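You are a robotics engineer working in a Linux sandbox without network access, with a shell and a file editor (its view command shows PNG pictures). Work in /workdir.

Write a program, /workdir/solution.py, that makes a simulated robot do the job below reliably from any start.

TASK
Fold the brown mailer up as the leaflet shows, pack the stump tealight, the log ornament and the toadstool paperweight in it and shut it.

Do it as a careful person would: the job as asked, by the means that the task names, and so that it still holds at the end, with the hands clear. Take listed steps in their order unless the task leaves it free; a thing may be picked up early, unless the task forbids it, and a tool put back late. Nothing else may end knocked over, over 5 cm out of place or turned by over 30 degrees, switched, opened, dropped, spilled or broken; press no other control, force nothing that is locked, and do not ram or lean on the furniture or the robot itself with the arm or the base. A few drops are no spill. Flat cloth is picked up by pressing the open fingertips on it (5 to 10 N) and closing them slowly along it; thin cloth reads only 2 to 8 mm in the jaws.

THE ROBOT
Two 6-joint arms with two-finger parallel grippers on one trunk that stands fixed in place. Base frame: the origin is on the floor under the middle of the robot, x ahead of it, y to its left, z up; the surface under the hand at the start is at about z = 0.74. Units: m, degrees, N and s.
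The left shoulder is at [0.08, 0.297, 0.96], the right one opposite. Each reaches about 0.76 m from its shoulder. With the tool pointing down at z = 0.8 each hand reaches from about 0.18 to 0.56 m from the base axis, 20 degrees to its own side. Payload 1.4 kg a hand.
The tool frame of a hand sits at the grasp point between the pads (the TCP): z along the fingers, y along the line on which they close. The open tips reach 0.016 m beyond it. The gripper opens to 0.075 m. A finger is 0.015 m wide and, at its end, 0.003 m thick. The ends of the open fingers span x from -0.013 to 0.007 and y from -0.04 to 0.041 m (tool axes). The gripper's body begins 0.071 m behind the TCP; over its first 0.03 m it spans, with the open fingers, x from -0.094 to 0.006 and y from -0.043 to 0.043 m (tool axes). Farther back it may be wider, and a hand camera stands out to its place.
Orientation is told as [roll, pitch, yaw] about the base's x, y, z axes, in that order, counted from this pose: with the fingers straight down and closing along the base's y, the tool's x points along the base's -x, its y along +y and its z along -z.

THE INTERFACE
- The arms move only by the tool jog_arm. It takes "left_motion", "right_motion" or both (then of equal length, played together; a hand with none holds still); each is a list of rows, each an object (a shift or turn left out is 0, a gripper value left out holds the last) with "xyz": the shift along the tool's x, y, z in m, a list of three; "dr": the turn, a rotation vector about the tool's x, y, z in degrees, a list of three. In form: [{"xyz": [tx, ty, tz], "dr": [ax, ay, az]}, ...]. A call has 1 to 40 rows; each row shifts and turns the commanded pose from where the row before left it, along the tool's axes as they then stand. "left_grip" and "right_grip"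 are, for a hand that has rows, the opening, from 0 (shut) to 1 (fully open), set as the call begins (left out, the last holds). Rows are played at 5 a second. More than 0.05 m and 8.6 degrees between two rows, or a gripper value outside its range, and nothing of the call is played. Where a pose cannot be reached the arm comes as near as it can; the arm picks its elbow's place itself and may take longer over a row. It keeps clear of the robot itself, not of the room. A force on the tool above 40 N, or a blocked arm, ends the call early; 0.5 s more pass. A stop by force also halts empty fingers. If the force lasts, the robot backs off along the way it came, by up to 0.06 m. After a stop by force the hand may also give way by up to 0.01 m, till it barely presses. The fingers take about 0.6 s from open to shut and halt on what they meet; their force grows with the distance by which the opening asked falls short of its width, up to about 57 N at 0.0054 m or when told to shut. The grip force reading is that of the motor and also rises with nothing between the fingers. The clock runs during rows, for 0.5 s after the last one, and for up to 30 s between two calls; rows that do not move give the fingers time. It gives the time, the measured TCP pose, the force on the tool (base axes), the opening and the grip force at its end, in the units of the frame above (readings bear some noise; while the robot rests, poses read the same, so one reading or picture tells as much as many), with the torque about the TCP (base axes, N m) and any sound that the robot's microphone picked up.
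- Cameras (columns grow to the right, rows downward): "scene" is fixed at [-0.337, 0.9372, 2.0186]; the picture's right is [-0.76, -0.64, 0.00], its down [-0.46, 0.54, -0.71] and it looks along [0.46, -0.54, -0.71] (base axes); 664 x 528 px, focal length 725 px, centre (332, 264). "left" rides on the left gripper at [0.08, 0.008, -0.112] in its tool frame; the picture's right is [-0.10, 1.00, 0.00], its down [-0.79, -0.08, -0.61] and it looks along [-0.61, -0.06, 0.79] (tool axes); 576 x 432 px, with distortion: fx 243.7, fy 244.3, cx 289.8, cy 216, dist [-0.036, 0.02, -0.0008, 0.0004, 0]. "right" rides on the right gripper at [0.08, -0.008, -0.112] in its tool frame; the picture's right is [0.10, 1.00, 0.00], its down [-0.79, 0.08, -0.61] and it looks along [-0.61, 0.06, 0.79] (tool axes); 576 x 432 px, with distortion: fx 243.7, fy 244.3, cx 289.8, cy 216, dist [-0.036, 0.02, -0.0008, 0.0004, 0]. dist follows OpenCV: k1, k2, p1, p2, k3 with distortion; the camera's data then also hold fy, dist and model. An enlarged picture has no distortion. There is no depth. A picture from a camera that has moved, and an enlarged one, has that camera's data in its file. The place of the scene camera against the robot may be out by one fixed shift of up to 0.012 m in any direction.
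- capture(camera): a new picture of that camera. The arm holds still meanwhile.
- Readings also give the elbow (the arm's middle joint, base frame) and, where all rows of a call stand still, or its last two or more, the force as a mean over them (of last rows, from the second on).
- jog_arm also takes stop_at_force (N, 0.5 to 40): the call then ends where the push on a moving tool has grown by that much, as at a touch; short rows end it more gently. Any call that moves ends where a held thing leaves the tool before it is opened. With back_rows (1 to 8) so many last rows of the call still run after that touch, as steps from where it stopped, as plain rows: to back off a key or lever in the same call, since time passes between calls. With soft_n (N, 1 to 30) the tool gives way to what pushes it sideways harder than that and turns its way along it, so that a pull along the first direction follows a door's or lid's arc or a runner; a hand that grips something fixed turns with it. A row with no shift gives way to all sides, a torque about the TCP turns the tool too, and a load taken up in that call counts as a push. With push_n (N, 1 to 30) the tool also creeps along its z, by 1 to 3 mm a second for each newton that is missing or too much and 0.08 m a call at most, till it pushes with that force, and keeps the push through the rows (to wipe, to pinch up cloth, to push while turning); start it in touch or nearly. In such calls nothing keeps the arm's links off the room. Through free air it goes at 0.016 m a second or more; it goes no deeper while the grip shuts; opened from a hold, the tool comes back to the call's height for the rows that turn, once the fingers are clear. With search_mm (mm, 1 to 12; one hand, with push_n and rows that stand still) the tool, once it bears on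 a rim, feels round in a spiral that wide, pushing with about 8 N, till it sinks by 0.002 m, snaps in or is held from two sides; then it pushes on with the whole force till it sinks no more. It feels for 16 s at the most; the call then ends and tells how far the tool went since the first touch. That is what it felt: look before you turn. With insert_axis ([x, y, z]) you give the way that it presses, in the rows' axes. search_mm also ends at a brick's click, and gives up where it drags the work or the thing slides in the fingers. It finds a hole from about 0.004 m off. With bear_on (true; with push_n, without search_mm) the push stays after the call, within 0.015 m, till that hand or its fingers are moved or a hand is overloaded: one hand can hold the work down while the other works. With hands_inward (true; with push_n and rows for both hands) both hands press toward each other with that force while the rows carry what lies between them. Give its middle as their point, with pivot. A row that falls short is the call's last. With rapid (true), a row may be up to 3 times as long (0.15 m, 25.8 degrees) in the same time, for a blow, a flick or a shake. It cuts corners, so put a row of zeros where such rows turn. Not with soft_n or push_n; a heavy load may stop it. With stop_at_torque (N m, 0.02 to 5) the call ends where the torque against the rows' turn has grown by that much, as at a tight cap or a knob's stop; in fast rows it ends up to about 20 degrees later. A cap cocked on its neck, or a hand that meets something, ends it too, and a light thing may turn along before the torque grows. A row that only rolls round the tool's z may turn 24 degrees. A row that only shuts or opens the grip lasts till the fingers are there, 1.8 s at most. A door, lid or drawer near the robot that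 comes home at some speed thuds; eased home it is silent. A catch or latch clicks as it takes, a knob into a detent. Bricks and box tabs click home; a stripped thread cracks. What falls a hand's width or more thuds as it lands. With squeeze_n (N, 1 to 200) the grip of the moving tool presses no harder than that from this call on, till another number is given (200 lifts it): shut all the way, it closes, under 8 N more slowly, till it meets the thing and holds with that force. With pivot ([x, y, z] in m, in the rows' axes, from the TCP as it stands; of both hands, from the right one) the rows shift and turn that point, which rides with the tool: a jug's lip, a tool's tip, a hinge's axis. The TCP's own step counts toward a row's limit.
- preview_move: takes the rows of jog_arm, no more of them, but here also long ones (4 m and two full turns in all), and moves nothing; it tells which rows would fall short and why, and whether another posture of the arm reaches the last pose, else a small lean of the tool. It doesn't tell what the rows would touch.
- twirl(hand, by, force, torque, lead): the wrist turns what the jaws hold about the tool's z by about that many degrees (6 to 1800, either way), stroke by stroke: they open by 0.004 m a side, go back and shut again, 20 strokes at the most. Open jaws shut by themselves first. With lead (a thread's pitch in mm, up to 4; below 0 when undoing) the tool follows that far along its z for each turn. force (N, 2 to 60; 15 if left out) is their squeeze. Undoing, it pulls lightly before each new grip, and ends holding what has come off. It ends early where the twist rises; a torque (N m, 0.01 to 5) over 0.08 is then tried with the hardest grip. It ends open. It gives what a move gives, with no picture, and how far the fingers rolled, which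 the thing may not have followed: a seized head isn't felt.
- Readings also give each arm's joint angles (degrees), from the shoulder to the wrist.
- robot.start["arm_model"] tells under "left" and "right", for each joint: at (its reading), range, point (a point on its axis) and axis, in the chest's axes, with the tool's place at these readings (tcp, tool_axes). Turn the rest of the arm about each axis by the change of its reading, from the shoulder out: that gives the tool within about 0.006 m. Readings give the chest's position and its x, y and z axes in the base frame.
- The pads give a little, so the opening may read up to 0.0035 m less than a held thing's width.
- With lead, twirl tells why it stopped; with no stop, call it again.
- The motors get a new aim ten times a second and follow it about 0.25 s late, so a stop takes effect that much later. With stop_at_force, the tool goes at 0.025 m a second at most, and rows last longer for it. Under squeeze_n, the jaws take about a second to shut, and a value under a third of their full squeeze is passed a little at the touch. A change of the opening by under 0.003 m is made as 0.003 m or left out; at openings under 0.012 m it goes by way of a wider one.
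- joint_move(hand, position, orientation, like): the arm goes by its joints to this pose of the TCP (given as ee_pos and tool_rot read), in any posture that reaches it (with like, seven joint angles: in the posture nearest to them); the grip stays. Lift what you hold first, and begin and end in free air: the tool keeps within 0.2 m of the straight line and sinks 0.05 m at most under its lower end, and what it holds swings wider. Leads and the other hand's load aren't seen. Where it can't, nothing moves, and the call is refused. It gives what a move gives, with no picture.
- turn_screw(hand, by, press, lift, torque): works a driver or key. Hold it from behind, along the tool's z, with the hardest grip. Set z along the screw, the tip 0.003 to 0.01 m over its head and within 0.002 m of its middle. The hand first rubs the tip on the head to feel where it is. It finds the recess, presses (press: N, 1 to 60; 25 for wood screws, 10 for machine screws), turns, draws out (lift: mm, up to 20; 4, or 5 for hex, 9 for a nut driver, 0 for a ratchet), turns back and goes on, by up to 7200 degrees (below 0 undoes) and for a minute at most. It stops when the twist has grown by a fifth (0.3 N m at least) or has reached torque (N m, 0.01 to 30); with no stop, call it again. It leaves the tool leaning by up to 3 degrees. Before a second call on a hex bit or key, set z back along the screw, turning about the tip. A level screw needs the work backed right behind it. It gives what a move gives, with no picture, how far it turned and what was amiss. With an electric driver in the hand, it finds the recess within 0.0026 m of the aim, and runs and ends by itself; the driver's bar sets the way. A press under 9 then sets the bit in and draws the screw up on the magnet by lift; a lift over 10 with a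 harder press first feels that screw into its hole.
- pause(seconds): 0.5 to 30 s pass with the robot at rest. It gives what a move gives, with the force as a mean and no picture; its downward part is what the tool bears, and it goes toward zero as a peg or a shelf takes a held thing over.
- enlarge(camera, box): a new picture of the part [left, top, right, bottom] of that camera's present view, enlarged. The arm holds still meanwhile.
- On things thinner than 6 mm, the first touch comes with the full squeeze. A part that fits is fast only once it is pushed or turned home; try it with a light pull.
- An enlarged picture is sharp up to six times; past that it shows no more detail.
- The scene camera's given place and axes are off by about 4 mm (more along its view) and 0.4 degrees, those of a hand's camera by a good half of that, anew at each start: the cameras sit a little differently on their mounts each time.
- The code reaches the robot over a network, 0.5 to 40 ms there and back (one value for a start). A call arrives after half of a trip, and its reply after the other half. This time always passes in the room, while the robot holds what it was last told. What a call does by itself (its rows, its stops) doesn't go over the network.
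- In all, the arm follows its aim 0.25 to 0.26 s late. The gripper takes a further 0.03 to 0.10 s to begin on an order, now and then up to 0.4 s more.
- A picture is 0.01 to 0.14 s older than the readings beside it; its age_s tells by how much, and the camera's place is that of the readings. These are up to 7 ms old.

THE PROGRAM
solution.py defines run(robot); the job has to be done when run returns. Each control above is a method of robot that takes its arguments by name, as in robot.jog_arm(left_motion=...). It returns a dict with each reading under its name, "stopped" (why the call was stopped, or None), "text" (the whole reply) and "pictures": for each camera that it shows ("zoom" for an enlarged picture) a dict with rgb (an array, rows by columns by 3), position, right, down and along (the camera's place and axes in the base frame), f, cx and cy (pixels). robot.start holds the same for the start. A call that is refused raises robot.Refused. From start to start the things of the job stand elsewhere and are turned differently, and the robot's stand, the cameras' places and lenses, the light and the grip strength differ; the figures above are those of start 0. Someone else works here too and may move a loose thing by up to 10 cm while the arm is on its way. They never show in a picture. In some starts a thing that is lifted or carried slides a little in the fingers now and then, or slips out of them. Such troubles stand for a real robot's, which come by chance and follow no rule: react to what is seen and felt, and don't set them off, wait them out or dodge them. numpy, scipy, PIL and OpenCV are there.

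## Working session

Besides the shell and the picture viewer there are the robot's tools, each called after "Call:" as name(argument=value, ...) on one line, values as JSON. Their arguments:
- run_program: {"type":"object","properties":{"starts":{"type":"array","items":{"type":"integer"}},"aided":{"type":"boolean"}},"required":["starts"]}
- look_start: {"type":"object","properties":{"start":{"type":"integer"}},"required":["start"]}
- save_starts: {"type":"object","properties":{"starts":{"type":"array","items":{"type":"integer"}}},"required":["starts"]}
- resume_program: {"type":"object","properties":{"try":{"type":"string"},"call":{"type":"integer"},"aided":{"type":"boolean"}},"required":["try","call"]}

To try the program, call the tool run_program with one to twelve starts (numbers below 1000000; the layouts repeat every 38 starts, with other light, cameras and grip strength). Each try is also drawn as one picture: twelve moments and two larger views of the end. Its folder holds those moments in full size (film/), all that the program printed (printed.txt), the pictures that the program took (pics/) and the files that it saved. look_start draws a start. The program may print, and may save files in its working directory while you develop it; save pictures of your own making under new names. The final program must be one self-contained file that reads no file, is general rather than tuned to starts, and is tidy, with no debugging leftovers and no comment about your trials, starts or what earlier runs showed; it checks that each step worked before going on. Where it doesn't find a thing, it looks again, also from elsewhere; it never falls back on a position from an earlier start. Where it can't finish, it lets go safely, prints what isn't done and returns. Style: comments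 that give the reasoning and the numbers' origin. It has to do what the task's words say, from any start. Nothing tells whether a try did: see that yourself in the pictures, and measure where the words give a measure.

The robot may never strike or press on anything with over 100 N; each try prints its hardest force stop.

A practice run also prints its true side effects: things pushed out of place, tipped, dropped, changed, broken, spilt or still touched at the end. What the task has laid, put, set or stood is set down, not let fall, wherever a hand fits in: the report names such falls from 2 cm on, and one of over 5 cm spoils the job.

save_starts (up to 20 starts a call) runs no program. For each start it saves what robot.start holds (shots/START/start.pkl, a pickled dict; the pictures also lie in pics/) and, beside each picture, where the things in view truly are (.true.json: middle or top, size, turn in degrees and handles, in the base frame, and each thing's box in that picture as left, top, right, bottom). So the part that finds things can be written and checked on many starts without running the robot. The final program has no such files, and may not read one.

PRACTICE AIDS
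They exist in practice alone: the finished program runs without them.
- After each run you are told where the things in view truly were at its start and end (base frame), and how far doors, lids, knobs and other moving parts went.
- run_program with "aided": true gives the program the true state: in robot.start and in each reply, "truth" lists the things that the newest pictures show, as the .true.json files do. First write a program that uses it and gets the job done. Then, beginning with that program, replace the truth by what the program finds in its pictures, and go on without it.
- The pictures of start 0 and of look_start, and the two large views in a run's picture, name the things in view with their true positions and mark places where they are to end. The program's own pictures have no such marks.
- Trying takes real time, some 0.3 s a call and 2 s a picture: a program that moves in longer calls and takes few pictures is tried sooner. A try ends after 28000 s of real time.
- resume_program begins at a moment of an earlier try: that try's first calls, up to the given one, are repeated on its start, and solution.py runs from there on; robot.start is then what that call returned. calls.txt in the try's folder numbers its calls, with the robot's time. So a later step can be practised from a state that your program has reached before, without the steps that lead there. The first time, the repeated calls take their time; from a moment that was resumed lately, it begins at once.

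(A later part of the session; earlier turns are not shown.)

```bash
cd /workdir && ls && wc -l src/*.py && cat build.sh
```

```text
G
L
LL
LS
S
__pycache__
build.sh
col.py
dev
dry.py
ed.py
fit0.py
fit1.py
fit2.py
fit3.py
fits.pkl
geo.py
model.py
mont.py
pics
rect.py
resume.sh
rp.py
runs
sheet.py
shots
solution.py
src
src_053
src_056
src_057
src_058
start0
t1.py
t10.py
t11.py
t2.py
t3.py
t4.py
t5.py
t6.py
t7.py
t8.py
t9.py
t_find.py
t_probe.py
t_stiff.py
t_table.py
t_things.py
v
vm.py
vw.py
   245 src/a_geom.py
   119 src/b_belief.py
   395 src/c_vision.py
   200 src/d_motion.py
   156 src/e_watch.py
   205 src/f_porter.py
   550 src/g_fold.py
   175 src/h_job.py
  2045 total
#!/bin/bash
# usage: build.sh devfile...   (no argument: the final program)
cd /workdir; cat src/*.py > solution.py; if [ $# -gt 0 ]; then cat dev/x0.py >> solution.py; for f in "$@"; do cat dev/$f.py >> solution.py; done; fi; python3 -m py_compile solution.py
```

```bash
cd /workdir && cat src/h_job.py && cat dev/x0.py
```

```text
# --------------------------------------------------------------------- the job

EAR_IN = 65


class Job(Folder):
    """The steps in the leaflet's order, each checked in pictures and tried again if need be."""

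    def survey(self, *doubtful):
        """Look the mailer and the things over; again from closer by if the mailer is not where it was."""
        for _ in range(3):
            with suppress(Missed):
                self.stand_by()
            before = self.mailer
            views, share = self.measure(*doubtful)
            if share > .85 and np.linalg.norm(self.mailer[:2] - before[:2]) < 30:
                self.note_things(views)
                return
        raise Failed('make out how the mailer lies')

    def achieve(self, what, action, done, doubtful=(), station=None, tries=4):
        for attempt in range(tries):
            if station is not None:
                self.bring(station)
            try:
                action(attempt)
            except Missed:
                self.withdraw()
            self.survey(*doubtful)
            if done():
                return
        raise Failed(what)

    def plan_stations(self):
        """Where the mailer is worked on. The arms bend a crease well only if it runs ahead between
        them, so the lid first lies to the side that is nearer, and then away from the robot."""
        self.lid_hand = 'left' if self.mailer[2] > -90 else 'right'
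        self.front_hand, side = OTHER[self.lid_hand], SIDE[self.lid_hand]
        edge = min(x for x in range(100, 600, 5) if self.inside_table((x, 0)) > 0)
        foot = self.rear_at(np.arange(-100, 101, 5)).min()
        # A side flap reaches 220 mm from the middle, and the base 93 mm.
        self.first = np.array([max(min(390, foot - 235), edge + 95, 350), -35 * side, 90 * side - 90.])
        self.second = np.array([max(420, edge + 85), 0, -90.])

    def zone(self, station):
        """Points of the table that the card and the low hands will still pass over."""
        places = list(self.route(station))
        lanes = [(self.second, y) for y in range(-270, 271, 30)]
        if station is self.first:
            places += list(np.linspace(self.first, self.second, 12))
            lanes += [(self.first, y * SIDE[self.lid_hand]) for y in range(-240, 331, 30)]
        angles = {} if station is self.first else self.belief.angles()
        card = np.concatenate([card_points(place, angles)[::3] for place in places])
        hands = [place[:2] + (x, y) for place, y in lanes for x in (-45, 0, 45)]
        return cKDTree(np.r_[card[card[:, 2] < TABLE + 30, :2], hands])

    def handle(self, name, action):
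        """Do something with a thing. If that goes wrong, get clear and look for it again. One that has
        slipped out over the box and is nowhere on the table lies in the box."""
        try:
            action()
        except Missed:
            over_box = self.taken is not None and (abs(self.spot(self.hand_for[name])[:2]) < (65, 110)).all()
            with suppress(Missed):
                self.put_back(name)
            self.withdraw()
            if name not in self.packed and not self.search(name):
                if not over_box or self.angle('outer+') < 80:
                    raise Failed('find the ' + name)
                self.note_packed(name)

    def clear_way(self, station):
        zone = self.zone(station)
        for _ in range(10):
            gaps = {name: zone.query(place[:2])[0] for name, place in self.things.items()}
            in_way = [name for name in gaps if gaps[name] < 50]
            if not in_way:
                return
            name = max(in_way, key=lambda name: abs(self.things[name][1]))
            self.handle(name, lambda: self.park(name, zone))
            self.survey()
        raise Failed('clear the table for the folding')

    def bring(self, station, closeness=1.):
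        """Have the mailer at its station, with the things out of the way. The slack is what the joints'
        ranges allow; it widens with each try, since a poor place is still better than giving up."""
        slack, reserve = np.array((35, 35, 10) if station is self.first else (18, 28, 5.5)), 0
        for attempt in range(9):
            self.clear_way(station)
            if (abs(self.mailer - station) < slack * (closeness + attempt / 6)).all():
                return
            try:
                if self.angle('back') < 30:
                    self.slide_blank(station, reserve)
                elif self.angle('front') > 55 and self.angle('lid') < 15:
                    self.shift_box(station)
                else:
                    return
            except Missed:
                self.withdraw()
                reserve = min(reserve + 3, 9)
            self.survey()
        raise Failed('move the mailer to where both arms reach it')

    def put_in(self, name):
        for _ in range(6):
            self.bring(self.second)
            if self.packing(name, self.things[name], self.obstacles(name))[0] < 0:
                self.handle(name, lambda: self.park(name, self.zone(self.second)))
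            else:
                self.handle(name, lambda: self.pack(name))
            self.survey()
            if name in self.packed:
                return
        raise Failed('pack the ' + name)

    def set_up(self):
        self.settle(*HANDS)
        self.calibrate()
        self.explore()
        self.share_out()
        self.plan_stations()
        self.survey()
        self.bring(self.first, .4)

    def walls(self):
        angle = self.angle
        self.achieve('start the front and back walls', self.start_walls, lambda: angle('front') > 12 and angle('back') > 6,
                     (('base', 'back'), 'base', 'front'), self.first)
        self.achieve('fold the back wall up', self.back_wall, lambda: angle('back') > 65, ('back', 'back ear+', 'back ear-'), self.first)
        self.achieve('fold the front wall up', self.front_wall, lambda: angle('front') > 65, ('front', 'front ear+', 'front ear-'))
        self.bring(self.second, .7)

    def all_ears(self):
        for hand in HANDS:
            ears = 'back ear' + END[hand], 'front ear' + END[hand]
            self.achieve('fold the ears in', partial(self.ears, hand), lambda: min(map(self.angle, ears)) > EAR_IN,
                         (*ears, 'front', 'back'), self.second)

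    def outer_walls(self):
        for hand in HANDS:
            side = 'outer' + END[hand], 'inner' + END[hand]
            self.achieve('fold the outer walls up', partial(self.raise_side, hand), lambda: self.angle(side[0]) > 22, side, self.second, 6)

    def inner_walls(self):
        for hand in HANDS[::-1]:
            side, clicks = ('outer' + END[hand], 'inner' + END[hand]), self.clicks
            self.achieve('roll the inner walls down', partial(self.lock_side, hand),
                         lambda: self.clicks > clicks and self.angle(side[0]) > 80, side[:1], self.second)

    def contents(self):
        for name in ROW:
            self.put_in(name)

    def wings(self):
        for hand in HANDS[::-1]:
            wing = 'wing' + END[hand]
            self.achieve('fold the wings in', partial(self.wing, hand), lambda: self.angle(wing) > 78, (wing,), self.second)

    def lid(self):
        self.achieve('shut the lid', self.shut, lambda: self.angle('lid') > 84, ('lid', 'tuck'), self.second)

    STEPS = ('set_up', 'walls', 'all_ears', 'outer_walls', 'inner_walls', 'contents', 'wings', 'lid')


def run(robot):
    job = Job(robot)
    try:
        for step in job.STEPS:
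            getattr(job, step)()
    except Failed as failure:
        job.withdraw()
        print('Not done: could not', failure)


# ---- development helpers
import builtins, pickle, time, sys, traceback
np.set_printoptions(precision=1, suppress=True, linewidth=200)
_log = open('log.txt', 'w')
_states = open('states.pkl', 'wb') if _log.name == 'log.txt' else None
def log(*a): builtins.print(*a, file=_log, flush=True)
TN = {'front wall': 'front', 'back wall': 'back', 'lid': 'lid', 'tuck flap': 'tuck'}
for _a, _e in (('right', '+'), ('left', '-')):
    TN.update({_a + ' front ear': 'front ear' + _e, _a + ' back ear': 'back ear' + _e, _a + ' outer wall': 'outer' + _e, _a + ' wall top': 'top' + _e, _a + ' inner wall': 'inner' + _e, _a + ' wing': 'wing' + _e, _a + ' lid wing': 'wing' + _e})
def true_angles(r):
    d = {TN.get(t['name'][13:], t['name']): t['now'] for t in r.get('truth', []) if 'now' in t}
    m = true_mailer(r)
    return d if m is None else {**d, 'base': m[3]}
def true_mailer(r):
    for t in r.get('truth', []):
        if t['name'] == 'brown mailer': return np.array([t['centre'][0] * 1000, t['centre'][1] * 1000, t['yaw'], t['tilt']])
def true_things(r): return {t['name']: np.r_[np.array(t['centre']) * 1000, t['yaw'], t['tilt']] for t in r.get('truth', []) if t['name'] in SHAPES}
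def abbr(k): return k.replace('front ear', 'fe').replace('back ear', 'be').replace('outer', 'o').replace('inner', 'i').replace('top', 't').replace('wing', 'w').replace('front', 'F').replace('back', 'B')
def short(d, lim=1.5): return ' '.join('%s%d' % (abbr(k) + ':', round(d[k])) for k in CREASES if k in d and abs(d[k]) > lim)
def ints(a): return '-' if a is None else '(' + ','.join('%d' % round(k) for k in a) + ')'
STATE = None; UNTIL = None
class Spy:
    def __init__(s, robot): s.robot = robot; s.n = 0; s.start = s.last = robot.start; s.Refused = robot.Refused; s.angles = {}; s.things = {}
    def __getattr__(s, name):
        def call(**kw):
            r = getattr(s.robot, name)(**kw); s.n += 1; s.last = r; s.angles.update(true_angles(r)); s.things.update(true_things(r))
            odd = [l for l in r['text'].split('\n') if l and not l.startswith(('time', 'left_', 'right_', 'chest', 'stops so far', 'left joints allow', 'right joints allow'))]
            if odd and name not in ('capture', 'enlarge'): log('!! #%d' % s.n, name, len(kw.get('left_motion', kw.get('right_motion', ()))), ' | '.join(odd)[:300])
            return r
        return call
class Lab(Job):
    step = 0
    def __init__(s, robot):
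        super().__init__(Spy(robot))
        if STATE: s.restore()
    def state(s):
        return pickle.dumps({**{k: v for k, v in s.__dict__.items() if k not in ('robot', 'reply', 'last_fit', 'belief')}, 'call': s.robot.n, 'belief': s.belief.__dict__, 'scene0': {**s.scene0, 'rgb': s.scene0['rgb'].shape}})
    def mark(s, name):
        log('MARK', name, s.robot.n, '%.0fs' % s.reply['time']); open('mark_%s.pkl' % name, 'wb').write(s.state())
    def restore(s):
        import zlib, base64
        d = pickle.loads(zlib.decompress(base64.b64decode(STATE))); s.belief.__dict__.update(d.pop('belief')); s.robot.n = d.pop('call'); s.__dict__.update(d)
        s.scene0['rgb'] = np.zeros(s.scene0['rgb'], np.uint8)
    def move(s, paths, *a, **kw):
        f = sys._getframe(1)
        while f.f_code.co_name in ('steer', 'pinch', '<lambda>', 'brace'): f = f.f_back
        for h, w in paths.items():
            m = min(joint_margin(h, *p) for p in w)
            if m < 0: log('   MARGIN', f.f_code.co_name, h, round(m), [None if joints(h, *p) is None else ints(joints(h, *p)[0]) for p in w if joint_margin(h, *p) == m][:1])
        pickle.dump((s.robot.n, s.state()), _states); _states.flush()
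        try: super().move(paths, *a, **kw)
        finally: s.say(f.f_code.co_name + ':%d' % s.robot.n, list(paths) or list(kw.get('grip', ())))
    def say(s, tag, hands=()):
        r = s.reply; o = ['  %.0fs' % r['time'], tag]; W, og = s.bench()
        for h in hands:
            m = np.array([1, SIDE[h], 1]); p, R = s.goal[h]
            o += [h[0].upper(), ints(m * (W.T @ (p + R @ TIP - og))) + '>' + ints(s.spot(h)), 'F' + ints(-m * (W.T @ s.force(h))), 'w%.1f' % s.opening(h)]
        log(*o, '|', short(true_angles(r)), ints(true_mailer(r)), *[k[0] + ints(v) for k, v in true_things(r).items() if 'take' in tag or 'pack' in tag or 'park' in tag or 'set_down' in tag])
    def shot(s, u=0, v=0, z=20, radius=130):
        return s.look('scene', s.scene_box(s.place((u, v, z)), radius))
    def look(s, camera, box=None):
        v = super().look(camera, box); v.call = s.robot.n
        pickle.dump(dict(view={**{k: x for k, x in v.__dict__.items() if k not in ('warmth', 'hue')}, 'rgb': cv2.imencode('.png', v.rgb)[1]}, state=s.state(), angles=dict(s.robot.angles), things=dict(s.robot.things),
                         reply={k: x for k, x in s.robot.last.items() if k != 'pictures'}), open('view%03d.pkl' % s.robot.n, 'wb'))
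        return v
    def observe(s, view, *a, **kw):
        sh = super().observe(view, *a, **kw); s.shares = getattr(s, 'shares', '')[-80:] + ' %.2f' % sh
        return sh
    def calibrate(s):
        super().calibrate(); log('CAL', s.shares, ints(s.mailer), ints(true_mailer(s.robot.start)), s.hues)
    def plan_stations(s):
        super().plan_stations(); log('PLAN', s.first, s.second, 'foot', s.rear_at(np.arange(-300, 301, 100)), 'table y', s.table[:, 1].min(), s.table[:, 1].max(), {k[0]: (ints(v), s.hand_for[k][0], ints(s.robot.things.get(k))) for k, v in s.things.items()})
    def measure(s, *d, **kw):
        s.shares = ''; m0 = s.mailer; n = s.robot.n + 1; views, share = super().measure(*d, **kw); tr = s.robot.angles; a = s.belief.angles()
        log('SEE', n, s.shares, 'card%d' % (100 * share), ints(s.mailer), 'moved', ints(s.mailer - m0), ' '.join('%s=%d/%s' % (abbr(k), round(a[k]), round(tr[k]) if k in tr else '?') for k in dict.fromkeys(k for g in d for k in np.atleast_1d(g))),
            '| err', short({k: v - tr[k] for k, v in a.items() if k in tr}, 5.5))
        return views, share
    def achieve(s, what, action, *a, **kw):
        def act(k): log('TRY', what, k, s.robot.n); action(k)
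        super().achieve(what, act, *a, **kw)
    def withdraw(s): log('!! WITHDRAW', [f.name + ':%d' % f.lineno for f in traceback.extract_tb(sys.exc_info()[2])][-4:]); super().withdraw()
    def park(s, name, zone): log('PARK', name, ints(s.things[name])); super().park(name, zone)
    def pack(s, name): log('PACK', name, ints(s.things[name])); super().pack(name)
    def search(s, name): log('!! SEARCH', name); return super().search(name)
def run(robot):
    s = Lab(robot)
    try:
        for k in range(s.step, len(s.STEPS)):
            s.step = k; s.mark(s.STEPS[k])
            if s.STEPS[k] == UNTIL: return
            getattr(s, s.STEPS[k])()
        s.shot(0, 0, 50, 120); log('DONE', s.robot.n, '%.0fs' % s.reply['time'], short(s.robot.angles))
    except Failed as e: s.withdraw(); log('FAILED', e); print('FAILED', e)
    except Exception: log('CRASH', traceback.format_exc()); print('CRASH')
```

```bash
cd /workdir && cat src/a_geom.py src/b_belief.py src/d_motion.py
```

```text
from contextlib import contextmanager, suppress
from functools import partial

import cv2
import numpy as np
from scipy.ndimage import gaussian_filter1d, map_coordinates
from scipy.spatial import cKDTree

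# Lengths are in mm and angles in degrees everywhere but at the robot's interface.

# ------------------------------------------------------------------ rotations

UP = np.array([0., 0., 1.])
DOWNWARD = np.diag([-1., 1., -1.])      # the tool's axes at roll = pitch = yaw = 0


def turn(vector):
    """Rotation matrix of a rotation vector."""
    return cv2.Rodrigues(np.radians(np.asarray(vector, float)))[0]


def turn_vector(R):
    return np.degrees(cv2.Rodrigues(np.ascontiguousarray(R))[0][:, 0])


def rx(angle):
    return turn((angle, 0, 0))


def ry(angle):
    return turn((0, angle, 0))


def rz(angle):
    return turn((0, 0, angle))


def cos(angle):
    return np.cos(np.radians(angle))


def sin(angle):
    return np.sin(np.radians(angle))


def wrap(angle):
    return (angle + 180) % 360 - 180


def unit(v):
    return v / np.linalg.norm(v, axis=-1, keepdims=True)


def cross(a, b):
    """np.cross for single vectors, without its overhead."""
    return np.array([a[1] * b[2] - a[2] * b[1], a[2] * b[0] - a[0] * b[2], a[0] * b[1] - a[1] * b[0]])


def attitude(yaw, lean=0, roll=0):
    """Tool axes. The fingers' fins point toward yaw and the camera sits opposite; lean
    swings the tips toward yaw, roll swings them toward yaw + 90."""
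    return rz(yaw) @ rx(roll) @ ry(-lean) @ DOWNWARD


def blend(a, b, share):
    """The pose that lies this share of the way from a to b."""
    return a[0] + share * (b[0] - a[0]), a[1] @ turn(share * turn_vector(a[1].T @ b[1]))


# ------------------------------------------------------------------- the arms

HANDS = ('left', 'right')
SIDE = {'left': 1, 'right': -1}
# Link sizes and joint ranges are those of robot.start["arm_model"], the ranges less 2 degrees.
# The elbow is also kept bent: near full stretch it cannot follow its command.
WRIST = np.array([-44., 0., -166.3])    # where the last two axes meet, in the tool frame
UPPER_ARM, FOREARM, WRIST_LINK = 264., 252.3, 74.
JOINT_RANGE = np.array([[-145, 145], [-88, 118], [25, 175], [-88, 88], [-88, 88], [-118, 118]])


def joints(hand, p, R):
    """Angles, points and axes of the six joints for a tool pose; None if it is out of reach."""
    wrist = p + R @ WRIST
    foot = np.array([60., 300. * SIDE[hand], 960.])
    swing = np.arctan2(wrist[1] - foot[1], wrist[0] - foot[0])
    out = np.array([np.cos(swing), np.sin(swing), 0.])
    across = np.array([-out[1], out[0], 0.])
    z = R[:, 2]
    link_pitch = np.arctan2(z @ out, z[2]) % (2 * np.pi)
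    link = np.sin(link_pitch) * out + np.cos(link_pitch) * UP
    fifth = cross(link, across)
    shoulder, fourth = foot + 20 * out, wrist - WRIST_LINK * link
    span = fourth - shoulder
    length = np.linalg.norm(span)
    cosine = (UPPER_ARM ** 2 + length ** 2 - FOREARM ** 2) / (2 * UPPER_ARM * length)
    if abs(cosine) > 1:
        return None
    upper_pitch = np.arctan2(span @ out, span[2]) - np.arccos(cosine)
    elbow = shoulder + UPPER_ARM * (np.sin(upper_pitch) * out + np.cos(upper_pitch) * UP)
    fore = fourth - elbow
    fore_pitch = np.arctan2(fore @ out, fore[2]) % (2 * np.pi) + np.radians(13.76)   # the forearm's crank
    spin = np.arctan2(-R[:, 0] @ cross(z, fifth), -R[:, 0] @ fifth)
    angles = np.degrees([swing, upper_pitch, fore_pitch - upper_pitch, link_pitch - fore_pitch,
                         np.arcsin(np.clip(z @ across, -1, 1)), spin])
    return (angles, np.array([foot, shoulder, elbow, fourth, wrist, wrist]),
            np.array([UP, across, across, across, fifth, z]))


def joint_margin(hand, p, R):
    """Degrees left to the nearest joint limit."""
    solution = joints(hand, p, R)
    if solution is None:
        return -99.
    return np.minimum(solution[0] - JOINT_RANGE[:, 0], JOINT_RANGE[:, 1] - solution[0]).min()


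def block(x0, x1, y0, y1, z0, z1):
    return np.array([[x, y, z] for x in (x0, x1) for y in (y0, y1) for z in (z0, z1)], float)


def fingers(opening):
    """The fingers and their carrier as convex pieces in the tool frame."""
    def cut(side, z, x0, x1, thickness):
        return [[x, side * (opening / 2 + y), z] for x in (x0, x1) for y in (0, thickness)]
    pieces = [block(-94, 6, -43, 43, -92, -68)]
    for s in (1, -1):
        pieces.append(np.array(cut(s, 16, -7, 5, 2.5) + cut(s, -10, -28, 6, 7) + cut(s, -42, -58, 6, 19), float))
        pieces.append(np.array(cut(s, -42, -58, 6, 19) + cut(s, -58, -96, 6, 19) + cut(s, -68, -96, 6, 19), float))
    return pieces


def hand_points(opening):
    """Points all over the hand, its camera and its wrist in the tool frame."""
    pieces = fingers(opening) + [block(68, 105, -22, 22, -140, -100), block(-74, -14, -30, 30, -200, -92)]
    return np.unique(np.concatenate([(piece[:, None] + piece[None]).reshape(-1, 3) / 2 for piece in pieces]), axis=0)


def off_chest(points):
    """Distance to the slab that carries the arms, as the scene camera shows it."""
    return np.linalg.norm(np.maximum(abs(points - (55, 0, 835)) - (122, 440, 30), 0), axis=-1).min()


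# ----------------------------------------------------------------- the mailer

# The blank, measured on enlarged pictures of it lying flat. Its frame has the origin on the
# table under the middle of the base, u along the base's length and v toward the lid.
TABLE = 740.
CARD = 3.


def cut_blank():
    """name: (parent panel, a point of the crease, its axis, outline), parents first."""
    def symmetric(half):
        return half + [(-u, v) for u, v in half][::-1]
    ear = [(89.8, 56.5), (137, 56.5), (141, 60.5), (141, 95.5), (116, 110.5), (89.8, 110.5)]
    wing = [(82.2, 116), (90, 116), (98, 119.5), (106, 125), (119, 139), (133, 160), (133, 194), (82.2, 211)]
    outer = [(93.3, -55.3), (152.3, -55.3), (152.3, 55.3), (93.3, 55.3)]
    top = [(152.3, -52), (159, -51.5), (159, 51.5), (152.3, 52)]
    inner = [(159, -51.5), (217.5, -48.8), (217.5, 48.8), (159, 51.5)]
    tuck = [(78, 218), (78, 249), (76.3, 257.4), (71.6, 264.6), (64.4, 269.3), (56, 271)]
    front = [(3.5, -103.5), (8, -107), (10, -113), (91.3, -113), (91.3, -54)]
    # The base has no crease of its own; its angle tells how far it is tipped up about the back one.
    panels = {'base': (None, (0, 54), (-1, 0), symmetric([(93.3, -54), (93.3, 54)])),
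              'front': ('base', (0, -54), (-1, 0), symmetric(front)),
              'back': ('base', (0, 54), (1, 0), symmetric([(91.3, 54), (91.3, 113)])),
              'lid': ('back', (0, 113), (1, 0), symmetric([(82.5, 113), (82.5, 218)])),
              'tuck': ('lid', (0, 218), (1, 0), symmetric(tuck))}
    for end, s in (('+', 1), ('-', -1)):
        for name, parent, crease, outline, flip in (
                ('front ear', 'front', 89.8, ear, -1), ('back ear', 'back', 89.8, ear, 1),
                ('wing', 'lid', 82.2, wing, 1), ('outer', 'base', 93.3, outer, 1),
                ('top', 'outer' + end, 152.3, top, 1), ('inner', 'top' + end, 159, inner, 1)):
            panels[name + end] = (parent, (s * crease, 0), (0, -s), [(s * u, flip * v) for u, v in outline][::s * flip])
    return {name: (parent, np.array([*point, 0.]), np.array([*axis, 0.]), np.array(outline, float))
            for name, (parent, point, axis, outline) in panels.items()}


PANELS = cut_blank()
CREASES = list(PANELS)
SLOTS = [np.array([(u - 2.2, v - 11), (u - 2.2, v + 11), (u + 2.2, v + 11), (u + 2.2, v - 11)])
         for u in (-87.3, 87.3) for v in (-28.5, 28.5)]


def fold(angles):
    """Per panel the (R, t) that carries a point of the flat blank's mid-plane into the mailer's frame."""
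    placed = {}
    for name, (parent, point, axis, _) in PANELS.items():
        (R, t), Q = placed.get(parent, (np.eye(3), UP * CARD / 2)), turn(axis * angles.get(name, 0))
        placed[name] = R @ Q, R @ (point - Q @ point) + t
    return placed


def within(outline, points):
    a, b = outline[None], np.roll(outline, -1, 0)[None]
    x, y = points[:, :1], points[:, 1:2]
    with np.errstate(divide='ignore', invalid='ignore'):
        left_of = x < a[..., 0] + (y - a[..., 1]) * (b[..., 0] - a[..., 0]) / (b[..., 1] - a[..., 1])
    return (((a[..., 1] > y) != (b[..., 1] > y)) & left_of).sum(1) % 2 == 1


def rim(outline, step=4.):
    """Points along an anticlockwise outline, and the outward normal at each."""
    points, normals = [], []
    for a, b in zip(outline, np.roll(outline, -1, 0)):
        count = max(1, round(np.linalg.norm(b - a) / step))
        points += [a + (b - a) * (i + .5) / count for i in range(count)]
        normals += [unit(b - a) @ [[0, -1], [1, 0]]] * count
    return np.array(points), np.array(normals)


def cut_edges():
    """Per panel, points on its cut edges with their outward normals."""
    edges = {}
    for name, (*_, outline) in PANELS.items():
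        points, normals = rim(outline)
        cut = ~np.any([within(other[3], points + .6 * normals) for other in PANELS.values()], 0)
        if name.startswith('inner'):        # the tabs stand out of this edge
            cut &= ~((abs(points[:, 0]) > 217) & (abs(abs(points[:, 1]) - 29) < 12))
        parts = [(points[cut], normals[cut])] + [rim(slot) for slot in SLOTS if name == 'base']
        edges[name] = tuple(np.pad(np.concatenate(part), ((0, 0), (0, 1))) for part in zip(*parts))
    return edges


def face_points(outline, step=10):
    """Points all over a panel."""
    grid = np.stack(np.meshgrid(*map(np.arange, outline.min(0), outline.max(0), (step, step))), -1).reshape(-1, 2)
    return np.pad(np.r_[rim(outline, step)[0], grid[within(outline, grid)]], ((0, 0), (0, 1)))


EDGES = cut_edges()
FACES = {name: face_points(outline) for name, (*_, outline) in PANELS.items()}


# ------------------------------------------------------------ the three things

def rings(*sections):
    """Points round the z axis, for each (radius, height)."""
    return np.array([[r * cos(a), r * sin(a), z] for r, z in sections for a in range(0, 360, 20)])


# Convex shapes as measured in the pictures, standing on z = 0. The log lies along x.
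LOG, STUMP, TOADSTOOL = 'log ornament', 'stump tealight', 'toadstool paperweight'
SHAPES = {LOG: rings((10.3, -35), (10.3, 35)) @ ry(90) + 10 * UP,
          STUMP: rings((25.5, 0), (23, 20)),
          TOADSTOOL: rings((20, 0), (23, 6), (19, 14), (9, 20))}


# ------------------------------------------------- what is known of the errors

def tool_reading(reply, hand):
    roll, pitch, yaw = reply[hand + '_tool_rot']
    return np.array(reply[hand + '_ee_pos']) * 1000, rz(yaw) @ ry(pitch) @ rx(roll) @ DOWNWARD


def hinge_twist(point, axis):
    """(w, v) such that a point X moves by w x X + v for each degree about this axis."""
    return np.radians(np.r_[axis, cross(point, axis)])


class Belief:
    """A Gaussian over the arms' and cameras' errors, the mailer's place and its crease angles.

    The hands lie several degrees off their readings, mostly through offsets of the joints and
    flex under the arm's weight. Every picture of the mailer, whose shape is known, measures that."""

    def __init__(self):
        terms = [('scene', 0, [5, 5, 7, .5, .5, .5]),           # shift and turn, as the cameras are specified
                 ('jitter', 0, [1] * 6),                        # what is left over, anew for each picture
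                 ('mailer', 0, [300, 300, 180]),
                 ('creases', 0, [.2] * len(CREASES))]
        for hand in HANDS:
            terms += [(hand + ' offset', 0, [3] * 6),
                      (hand + ' flex', [0, .05, 0, .55, .75, 2], [.01, .1, .1, .3, .3, 1]),     # degrees per N m
                      (hand + ' foot', [0, 0, 0, 0, -.6, 0], [9, 7, 5, .4, .4, .01]),
                      (hand + ' mount', 0, [1.5, 1.5, 2.5, .2, .2, .2])]
        self.at, means, spreads = {}, [], []
        for name, mean, spread in terms:
            self.at[name] = slice(len(means), len(means) + len(spread))
            means += list(np.broadcast_to(mean, len(spread)))
            spreads += spread
        self.x, self.P = np.array(means, float), np.diag(np.square(spreads))

    def index(self, crease):
        return self.at['creases'].start + CREASES.index(crease)

    def reset(self, where, mean, spread):
        """Forget these terms and start them anew."""
        where = np.atleast_1d(np.arange(len(self.x))[where])
        self.P[where, :] = self.P[:, where] = 0
        self.x[where], self.P[where, where] = mean, np.square(spread)

    def loosen(self, where, spread):
        where = np.atleast_1d(np.arange(len(self.x))[where])
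        self.P[where, where] += np.square(spread)

    def angles(self, x=None):
        return dict(zip(CREASES, (self.x if x is None else x)[self.at['creases']]))

    def frame(self, x=None):
        """The mailer's (R, t) in the base frame."""
        cx, cy, yaw = (self.x if x is None else x)[self.at['mailer']]
        return rz(yaw), np.array([cx, cy, TABLE])

    def arm_error(self, hand, p, R, x):
        """The rigid motion (Q, t) from the read to the true hand, and its twists by the terms."""
        twists = np.zeros((len(x), 6))
        solution = joints(hand, p, R)
        if solution is None:
            return np.eye(3), np.zeros(3), twists
        _, points, axes = solution
        # The links' weights in N, where they act, and the last joint that carries each.
        weights = ((14.4, points[1:3].mean(0), 1), (9.6, points[2:4].mean(0), 2), (4.6, points[3:5].mean(0), 3),
                   (3.9, points[4], 4), (7.4, p + R @ [-40, 0, -100], 5))
        foot = x[self.at[hand + ' foot']]
        Q = turn(foot[3:])
        t = points[0] - Q @ points[0] + foot[:3]
        twists[self.at[hand + ' foot']] = np.r_[np.eye(6)[3:], [hinge_twist(points[0], a) for a in np.eye(3)]]
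        for j, (offset, flex) in enumerate(zip(x[self.at[hand + ' offset']], x[self.at[hand + ' flex']])):
            torque = sum(-w * cross(c - points[j], UP) @ axes[j] for w, c, last in weights if last >= j) / 1000
            twist = hinge_twist(Q @ points[j] + t, Q @ axes[j])
            twists[self.at[hand + ' offset'].start + j] = twist
            twists[self.at[hand + ' flex'].start + j] = twist * torque
            step = turn(axes[j] * (offset + flex * torque))
            Q, t = Q @ step, t + Q @ (points[j] - step @ points[j])
        return Q, t, twists

    def true_pose(self, hand, p, R):
        Q, t, _ = self.arm_error(hand, p, R, self.x)
        return Q @ p + t, Q @ R

    def read_pose(self, hand, p, R):
        """The reading at which the hand truly has this pose."""
        guess = p, R
        for _ in range(4):
            Q, t, _ = self.arm_error(hand, *guess, self.x)
            guess = Q.T @ (p - t), Q.T @ R
        return guess

    def camera(self, view, x):
        """The true place and axes of a view's camera, and their twists by the terms."""
        if view.name == 'scene':
            Q, t, twists = np.eye(3), np.zeros(3), np.zeros((len(x), 6))
        else:
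            Q, t, twists = self.arm_error(view.name, *view.tool, x)
        c, R = Q @ view.position + t, Q @ view.axes
        for term in ('scene' if view.name == 'scene' else view.name + ' mount', 'jitter'):
            error = x[self.at[term]]
            c, R = c + R @ error[:3], R @ turn(error[3:])
            twists[self.at[term]] = np.r_[np.c_[np.zeros((3, 3)), R.T], [hinge_twist(c, a) for a in R.T]]
        return c, R, twists

    def panels(self, x):
        """Per panel its (R, t) in the base frame and its twists by the terms."""
        M, origin = self.frame(x)
        slide = np.zeros((len(x), 6))
        slide[self.at['mailer']] = [*np.eye(6)[3:5], hinge_twist(origin, UP)]
        placed = {}
        for name, (R, t) in fold(self.angles(x)).items():
            R, t = M @ R, M @ t + origin
            parent, point, axis, _ = PANELS[name]
            twists = (placed[parent][2] if parent else slide).copy()
            twists[self.index(name)] = hinge_twist(R @ point + t, R @ axis)
            placed[name] = R, t, twists
        return placed


# ---------------------------------------------------------------------- motion

class Failed(Exception):
    """A step that could not be done."""


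class Missed(Exception):
    """An attempt that went wrong on the way: a move was stopped, or the fingers are empty."""


# Degrees by which each joint gives way to 1 N m, servo and structure together.
GIVE = np.array([.7, .75, .7, 4.3, 4.5, 5.5])
# Points of the hand in the tool frame. The tips touch a surface about 2 mm before their nominal 16.
TIP = np.array([0., 0., 18.])


def lifted(pose, height):
    return pose[0] + height * UP, pose[1]


def pressing(hand, pose, point, force):
    """The command under which the soft arm stands at pose while this point of the tool exerts force."""
    p, R = pose
    solution = joints(hand, p, R)
    if solution is None:
        return pose
    contact = p + R @ point
    for give, pivot, axis in list(zip(GIVE, *solution[1:]))[::-1]:
        Q = turn(axis * give * (axis @ cross(contact - pivot, force)) / 1000)
        p, R = pivot + Q @ (p - pivot), Q @ R
    return p, R


class Rig:
    """The robot, commanded in true poses."""

    def __init__(self, robot):
        self.robot, self.reply = robot, robot.start
        self.belief = Belief()
        self.scene0 = robot.start.get('pictures', {}).get('scene')
        self.rng = np.random.default_rng(0)
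        self.command = {hand: tool_reading(self.reply, hand) for hand in HANDS}    # the robot keeps this between calls
        self.goal = {hand: self.pose(hand) for hand in HANDS}
        self.trim = {hand: np.zeros(3) for hand in HANDS}
        self.clicks, self.last_moved = 0, HANDS

    def pose(self, hand):
        return self.belief.true_pose(hand, *tool_reading(self.reply, hand))

    def force(self, hand):
        return np.array(self.reply.get(hand + '_mean force', self.reply[hand + '_contact_force']))

    def opening(self, hand):
        return self.reply[hand + '_width'] * 1000

    def move(self, paths, step=40, swing=8, grip=None, rest=0, **options):
        """Take the hands through their lists of poses, in step with each other. step and swing are the
        mm and degrees of a row, which lasts 0.2 s; grip gives openings in mm."""
        grip = grip or {}
        hands = self.last_moved = [hand for hand in HANDS if hand in paths or hand in grip]
        if grip:
            options.setdefault('squeeze_n', 200)        # lifts the limit of an earlier call
        dense = {hand: [self.goal[hand]] for hand in hands}
        for k in range(max([len(path) for path in paths.values()], default=0)):
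            legs = {hand: (dense[hand][-1], paths[hand][k] if k < len(paths.get(hand, ())) else dense[hand][-1])
                    for hand in hands}
            count = max(max(np.linalg.norm(b[0] - a[0]) / step, np.linalg.norm(turn_vector(a[1].T @ b[1])) / swing)
                        for a, b in legs.values())
            count = max(1, int(np.ceil(count - .01)))
            for hand, (a, b) in legs.items():
                dense[hand] += [blend(a, b, (i + 1) / count) for i in range(count)]
        rows = {}
        for hand in hands:
            rows[hand] = self.rows(hand, dense[hand], hand in paths) + [{'xyz': [0, 0, 0]}] * rest
            rows[hand] = rows[hand] or [{'xyz': [0, 0, 0]}]
        for first in range(0, len(rows[hands[0]]), 40):
            call = {hand + '_motion': rows[hand][first:first + 40] for hand in hands}
            call.update({hand + '_grip': width / 75 for hand, width in grip.items()})
            self.reply = self.robot.jog_arm(**call, **options)
            self.clicks += self.reply['text'].partition('heard:')[2].count('click')
            if self.reply['stopped'] or 'out of reach' in self.reply['text']:
                self.settle(*hands)
                raise Missed

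    def rows(self, hand, poses, moving):
        """Rows through the poses after the first. What the belief has changed since the last call,
        and with it the reading that belongs to the first pose, is spread over them."""
        if not moving:
            return [{'xyz': [0, 0, 0]}] * (len(poses) - 1)
        readings = [self.belief.read_pose(hand, p + self.trim[hand], R) for p, R in poses]
        p, R = self.command[hand]
        shift, twist = p - readings[0][0], turn_vector(R @ readings[0][1].T)
        rows = []
        for k, (q, Q) in enumerate(readings[1:], 1):
            left = max(0, 1 - k / min(len(poses) - 1, 6))
            q, Q = q + left * shift, turn(left * twist) @ Q
            move, spin = R.T @ (q - p), turn_vector(R.T @ Q)
            # A row may not exceed 50 mm or 8.6 degrees; what is cut off goes into the next.
            move, spin = move * min(1, 49 / (np.linalg.norm(move) + 1e-9)), spin * min(1, 8.55 / (np.linalg.norm(spin) + 1e-9))
            rows.append({'xyz': (move / 1000).tolist(), 'dr': spin.tolist()})
            p, R = p + R @ move, R @ turn(spin)
        self.command[hand], self.goal[hand] = (p, R), poses[-1]
        return rows

    def settle(self, *hands):
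        """Command the hands to where they stand. That takes their loads off, and after a stop it is
        the only way to know the commanded poses again, from which all rows count."""
        for hand in hands:
            self.command[hand], self.goal[hand] = tool_reading(self.reply, hand), self.pose(hand)
            self.relax(hand)
            with suppress(self.robot.Refused):
                self.reply = self.robot.joint_move(hand=hand, position=list(self.reply[hand + '_ee_pos']),
                                                   orientation=list(self.reply[hand + '_tool_rot']))

    def steer(self, hand, pose, tip, force, tolerance=3., reach=30., tries=2, others=None, **options):
        """Bring a point of the tool to its place in pose while it exerts about this force. Friction in
        the joints and the creases leaves it up to 25 mm behind; it then aims that much farther, up to
        reach. Returns by how much it still misses."""
        (W, _), mirror = self.bench(), np.array([1, SIDE[hand], 1])
        tip, command = mirror * tip, pressing(hand, pose, mirror * tip, W @ (mirror * force))
        paths = {hand: [command], **(others or {})}
        for attempt in range(tries + 1):
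            self.move(paths, **options)
            p, R = self.pose(hand)
            miss = pose[0] + pose[1] @ tip - p - R @ tip
            if np.linalg.norm(miss) < tolerance or attempt == tries:
                return np.linalg.norm(miss)
            self.trim[hand] = (self.trim[hand] + miss).clip(-reach, reach)
            paths, options = {hand: [command]}, {}

    def pinch(self, hand, squeeze, least, most, rest=5):
        """Shut the fingers and make sure, by their opening in mm, that they hold what they should."""
        self.move({}, grip={hand: 0}, rest=rest, squeeze_n=squeeze)
        if not least < self.opening(hand) < most:
            raise Missed

    def relax(self, *hands):
        """Drop what steer has added, over the first rows of the next move."""
        for hand in hands:
            self.trim[hand] = np.zeros(3)

    def look(self, camera, box=None):
        if box is None:
            picture = self.robot.capture(camera=camera)['pictures'][camera]
        else:
            picture = self.robot.enlarge(camera=camera, box=box)['pictures']['zoom']
        return View(camera, picture, self.reply)

    def scene_box(self, centre, radius):
        """The part of the scene picture that holds a ball around centre."""
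        view = View('scene', self.scene0, self.reply)
        c, R, _ = self.belief.camera(view, self.belief.x)
        local = (centre - c) @ R
        half = np.minimum(view.focal[0] * radius / local[2] * np.array([view.width / view.height, 1]), view.centre)
        middle = np.clip(view.pixels(local), half, 2 * view.centre - half)
        return [int(k) for k in (*(middle - half), *(middle + half))]

    def observe(self, view, jitter=1., need=.45):
        """Update the belief from a view, if that bears out enough of the outline. Returns that share."""
        belief = self.belief
        belief.reset(belief.at['jitter'], 0, jitter * np.array([.3, .3, .3, .07, .07, .07]) * (.2 if view.name == 'scene' else 1))
        x = lock_on(belief, view, belief.x.copy(), self.rng)
        fit = fit_outline(belief, view, x, (10, 7, 5, 4, 3, 3))
        if fit is None:
            return 0
        x, P, outline, support = fit
        share = np.mean(support > .2)
        self.last_fit = outline, support, belief.x.copy(), x
        if share >= need:
            belief.x, belief.P = x, P
        return share

    def place(self, point, R=None):
        """A point, or a pose, of the mailer's frame in the base frame."""
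        M, origin = self.belief.frame()
        point = M @ np.asarray(point, float) + origin
        return point if R is None else (point, M @ R)

    def bench(self):
        """The mailer's frame, turned by quarters to lie nearest to the base frame."""
        M, origin = self.belief.frame()
        return M @ rz(-90 * round(self.belief.x[self.belief.at['mailer']][2] / 90)), origin

    def at(self, hand, ahead, out, z, yaw=0, lean=0, roll=0, tip=TIP, force=None):
        """A pose at the mailer, told alike for both hands: ahead is away from the robot and out toward
        the hand's own side. yaw turns the fins inward, roll swings the tips inward. tip is the point of
        the tool that goes to the place, its y outward; force (ahead, out, up) is what it exerts there."""
        W, origin = self.bench()
        mirror = np.array([1, SIDE[hand], 1])
        R = W @ attitude(-SIDE[hand] * yaw, lean, -SIDE[hand] * roll)
        pose = origin + W @ (mirror * (ahead, out, z)) - R @ (mirror * tip), R
        return pose if force is None else pressing(hand, pose, mirror * tip, W @ (mirror * force))

    def spot(self, hand, tip=TIP):
        """Where a point of the tool is, as (ahead, out, z)."""
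        (W, origin), (p, R) = self.bench(), self.pose(hand)
        mirror = np.array([1, SIDE[hand], 1])
        return mirror * (W.T @ (p + R @ (mirror * tip) - origin))
```

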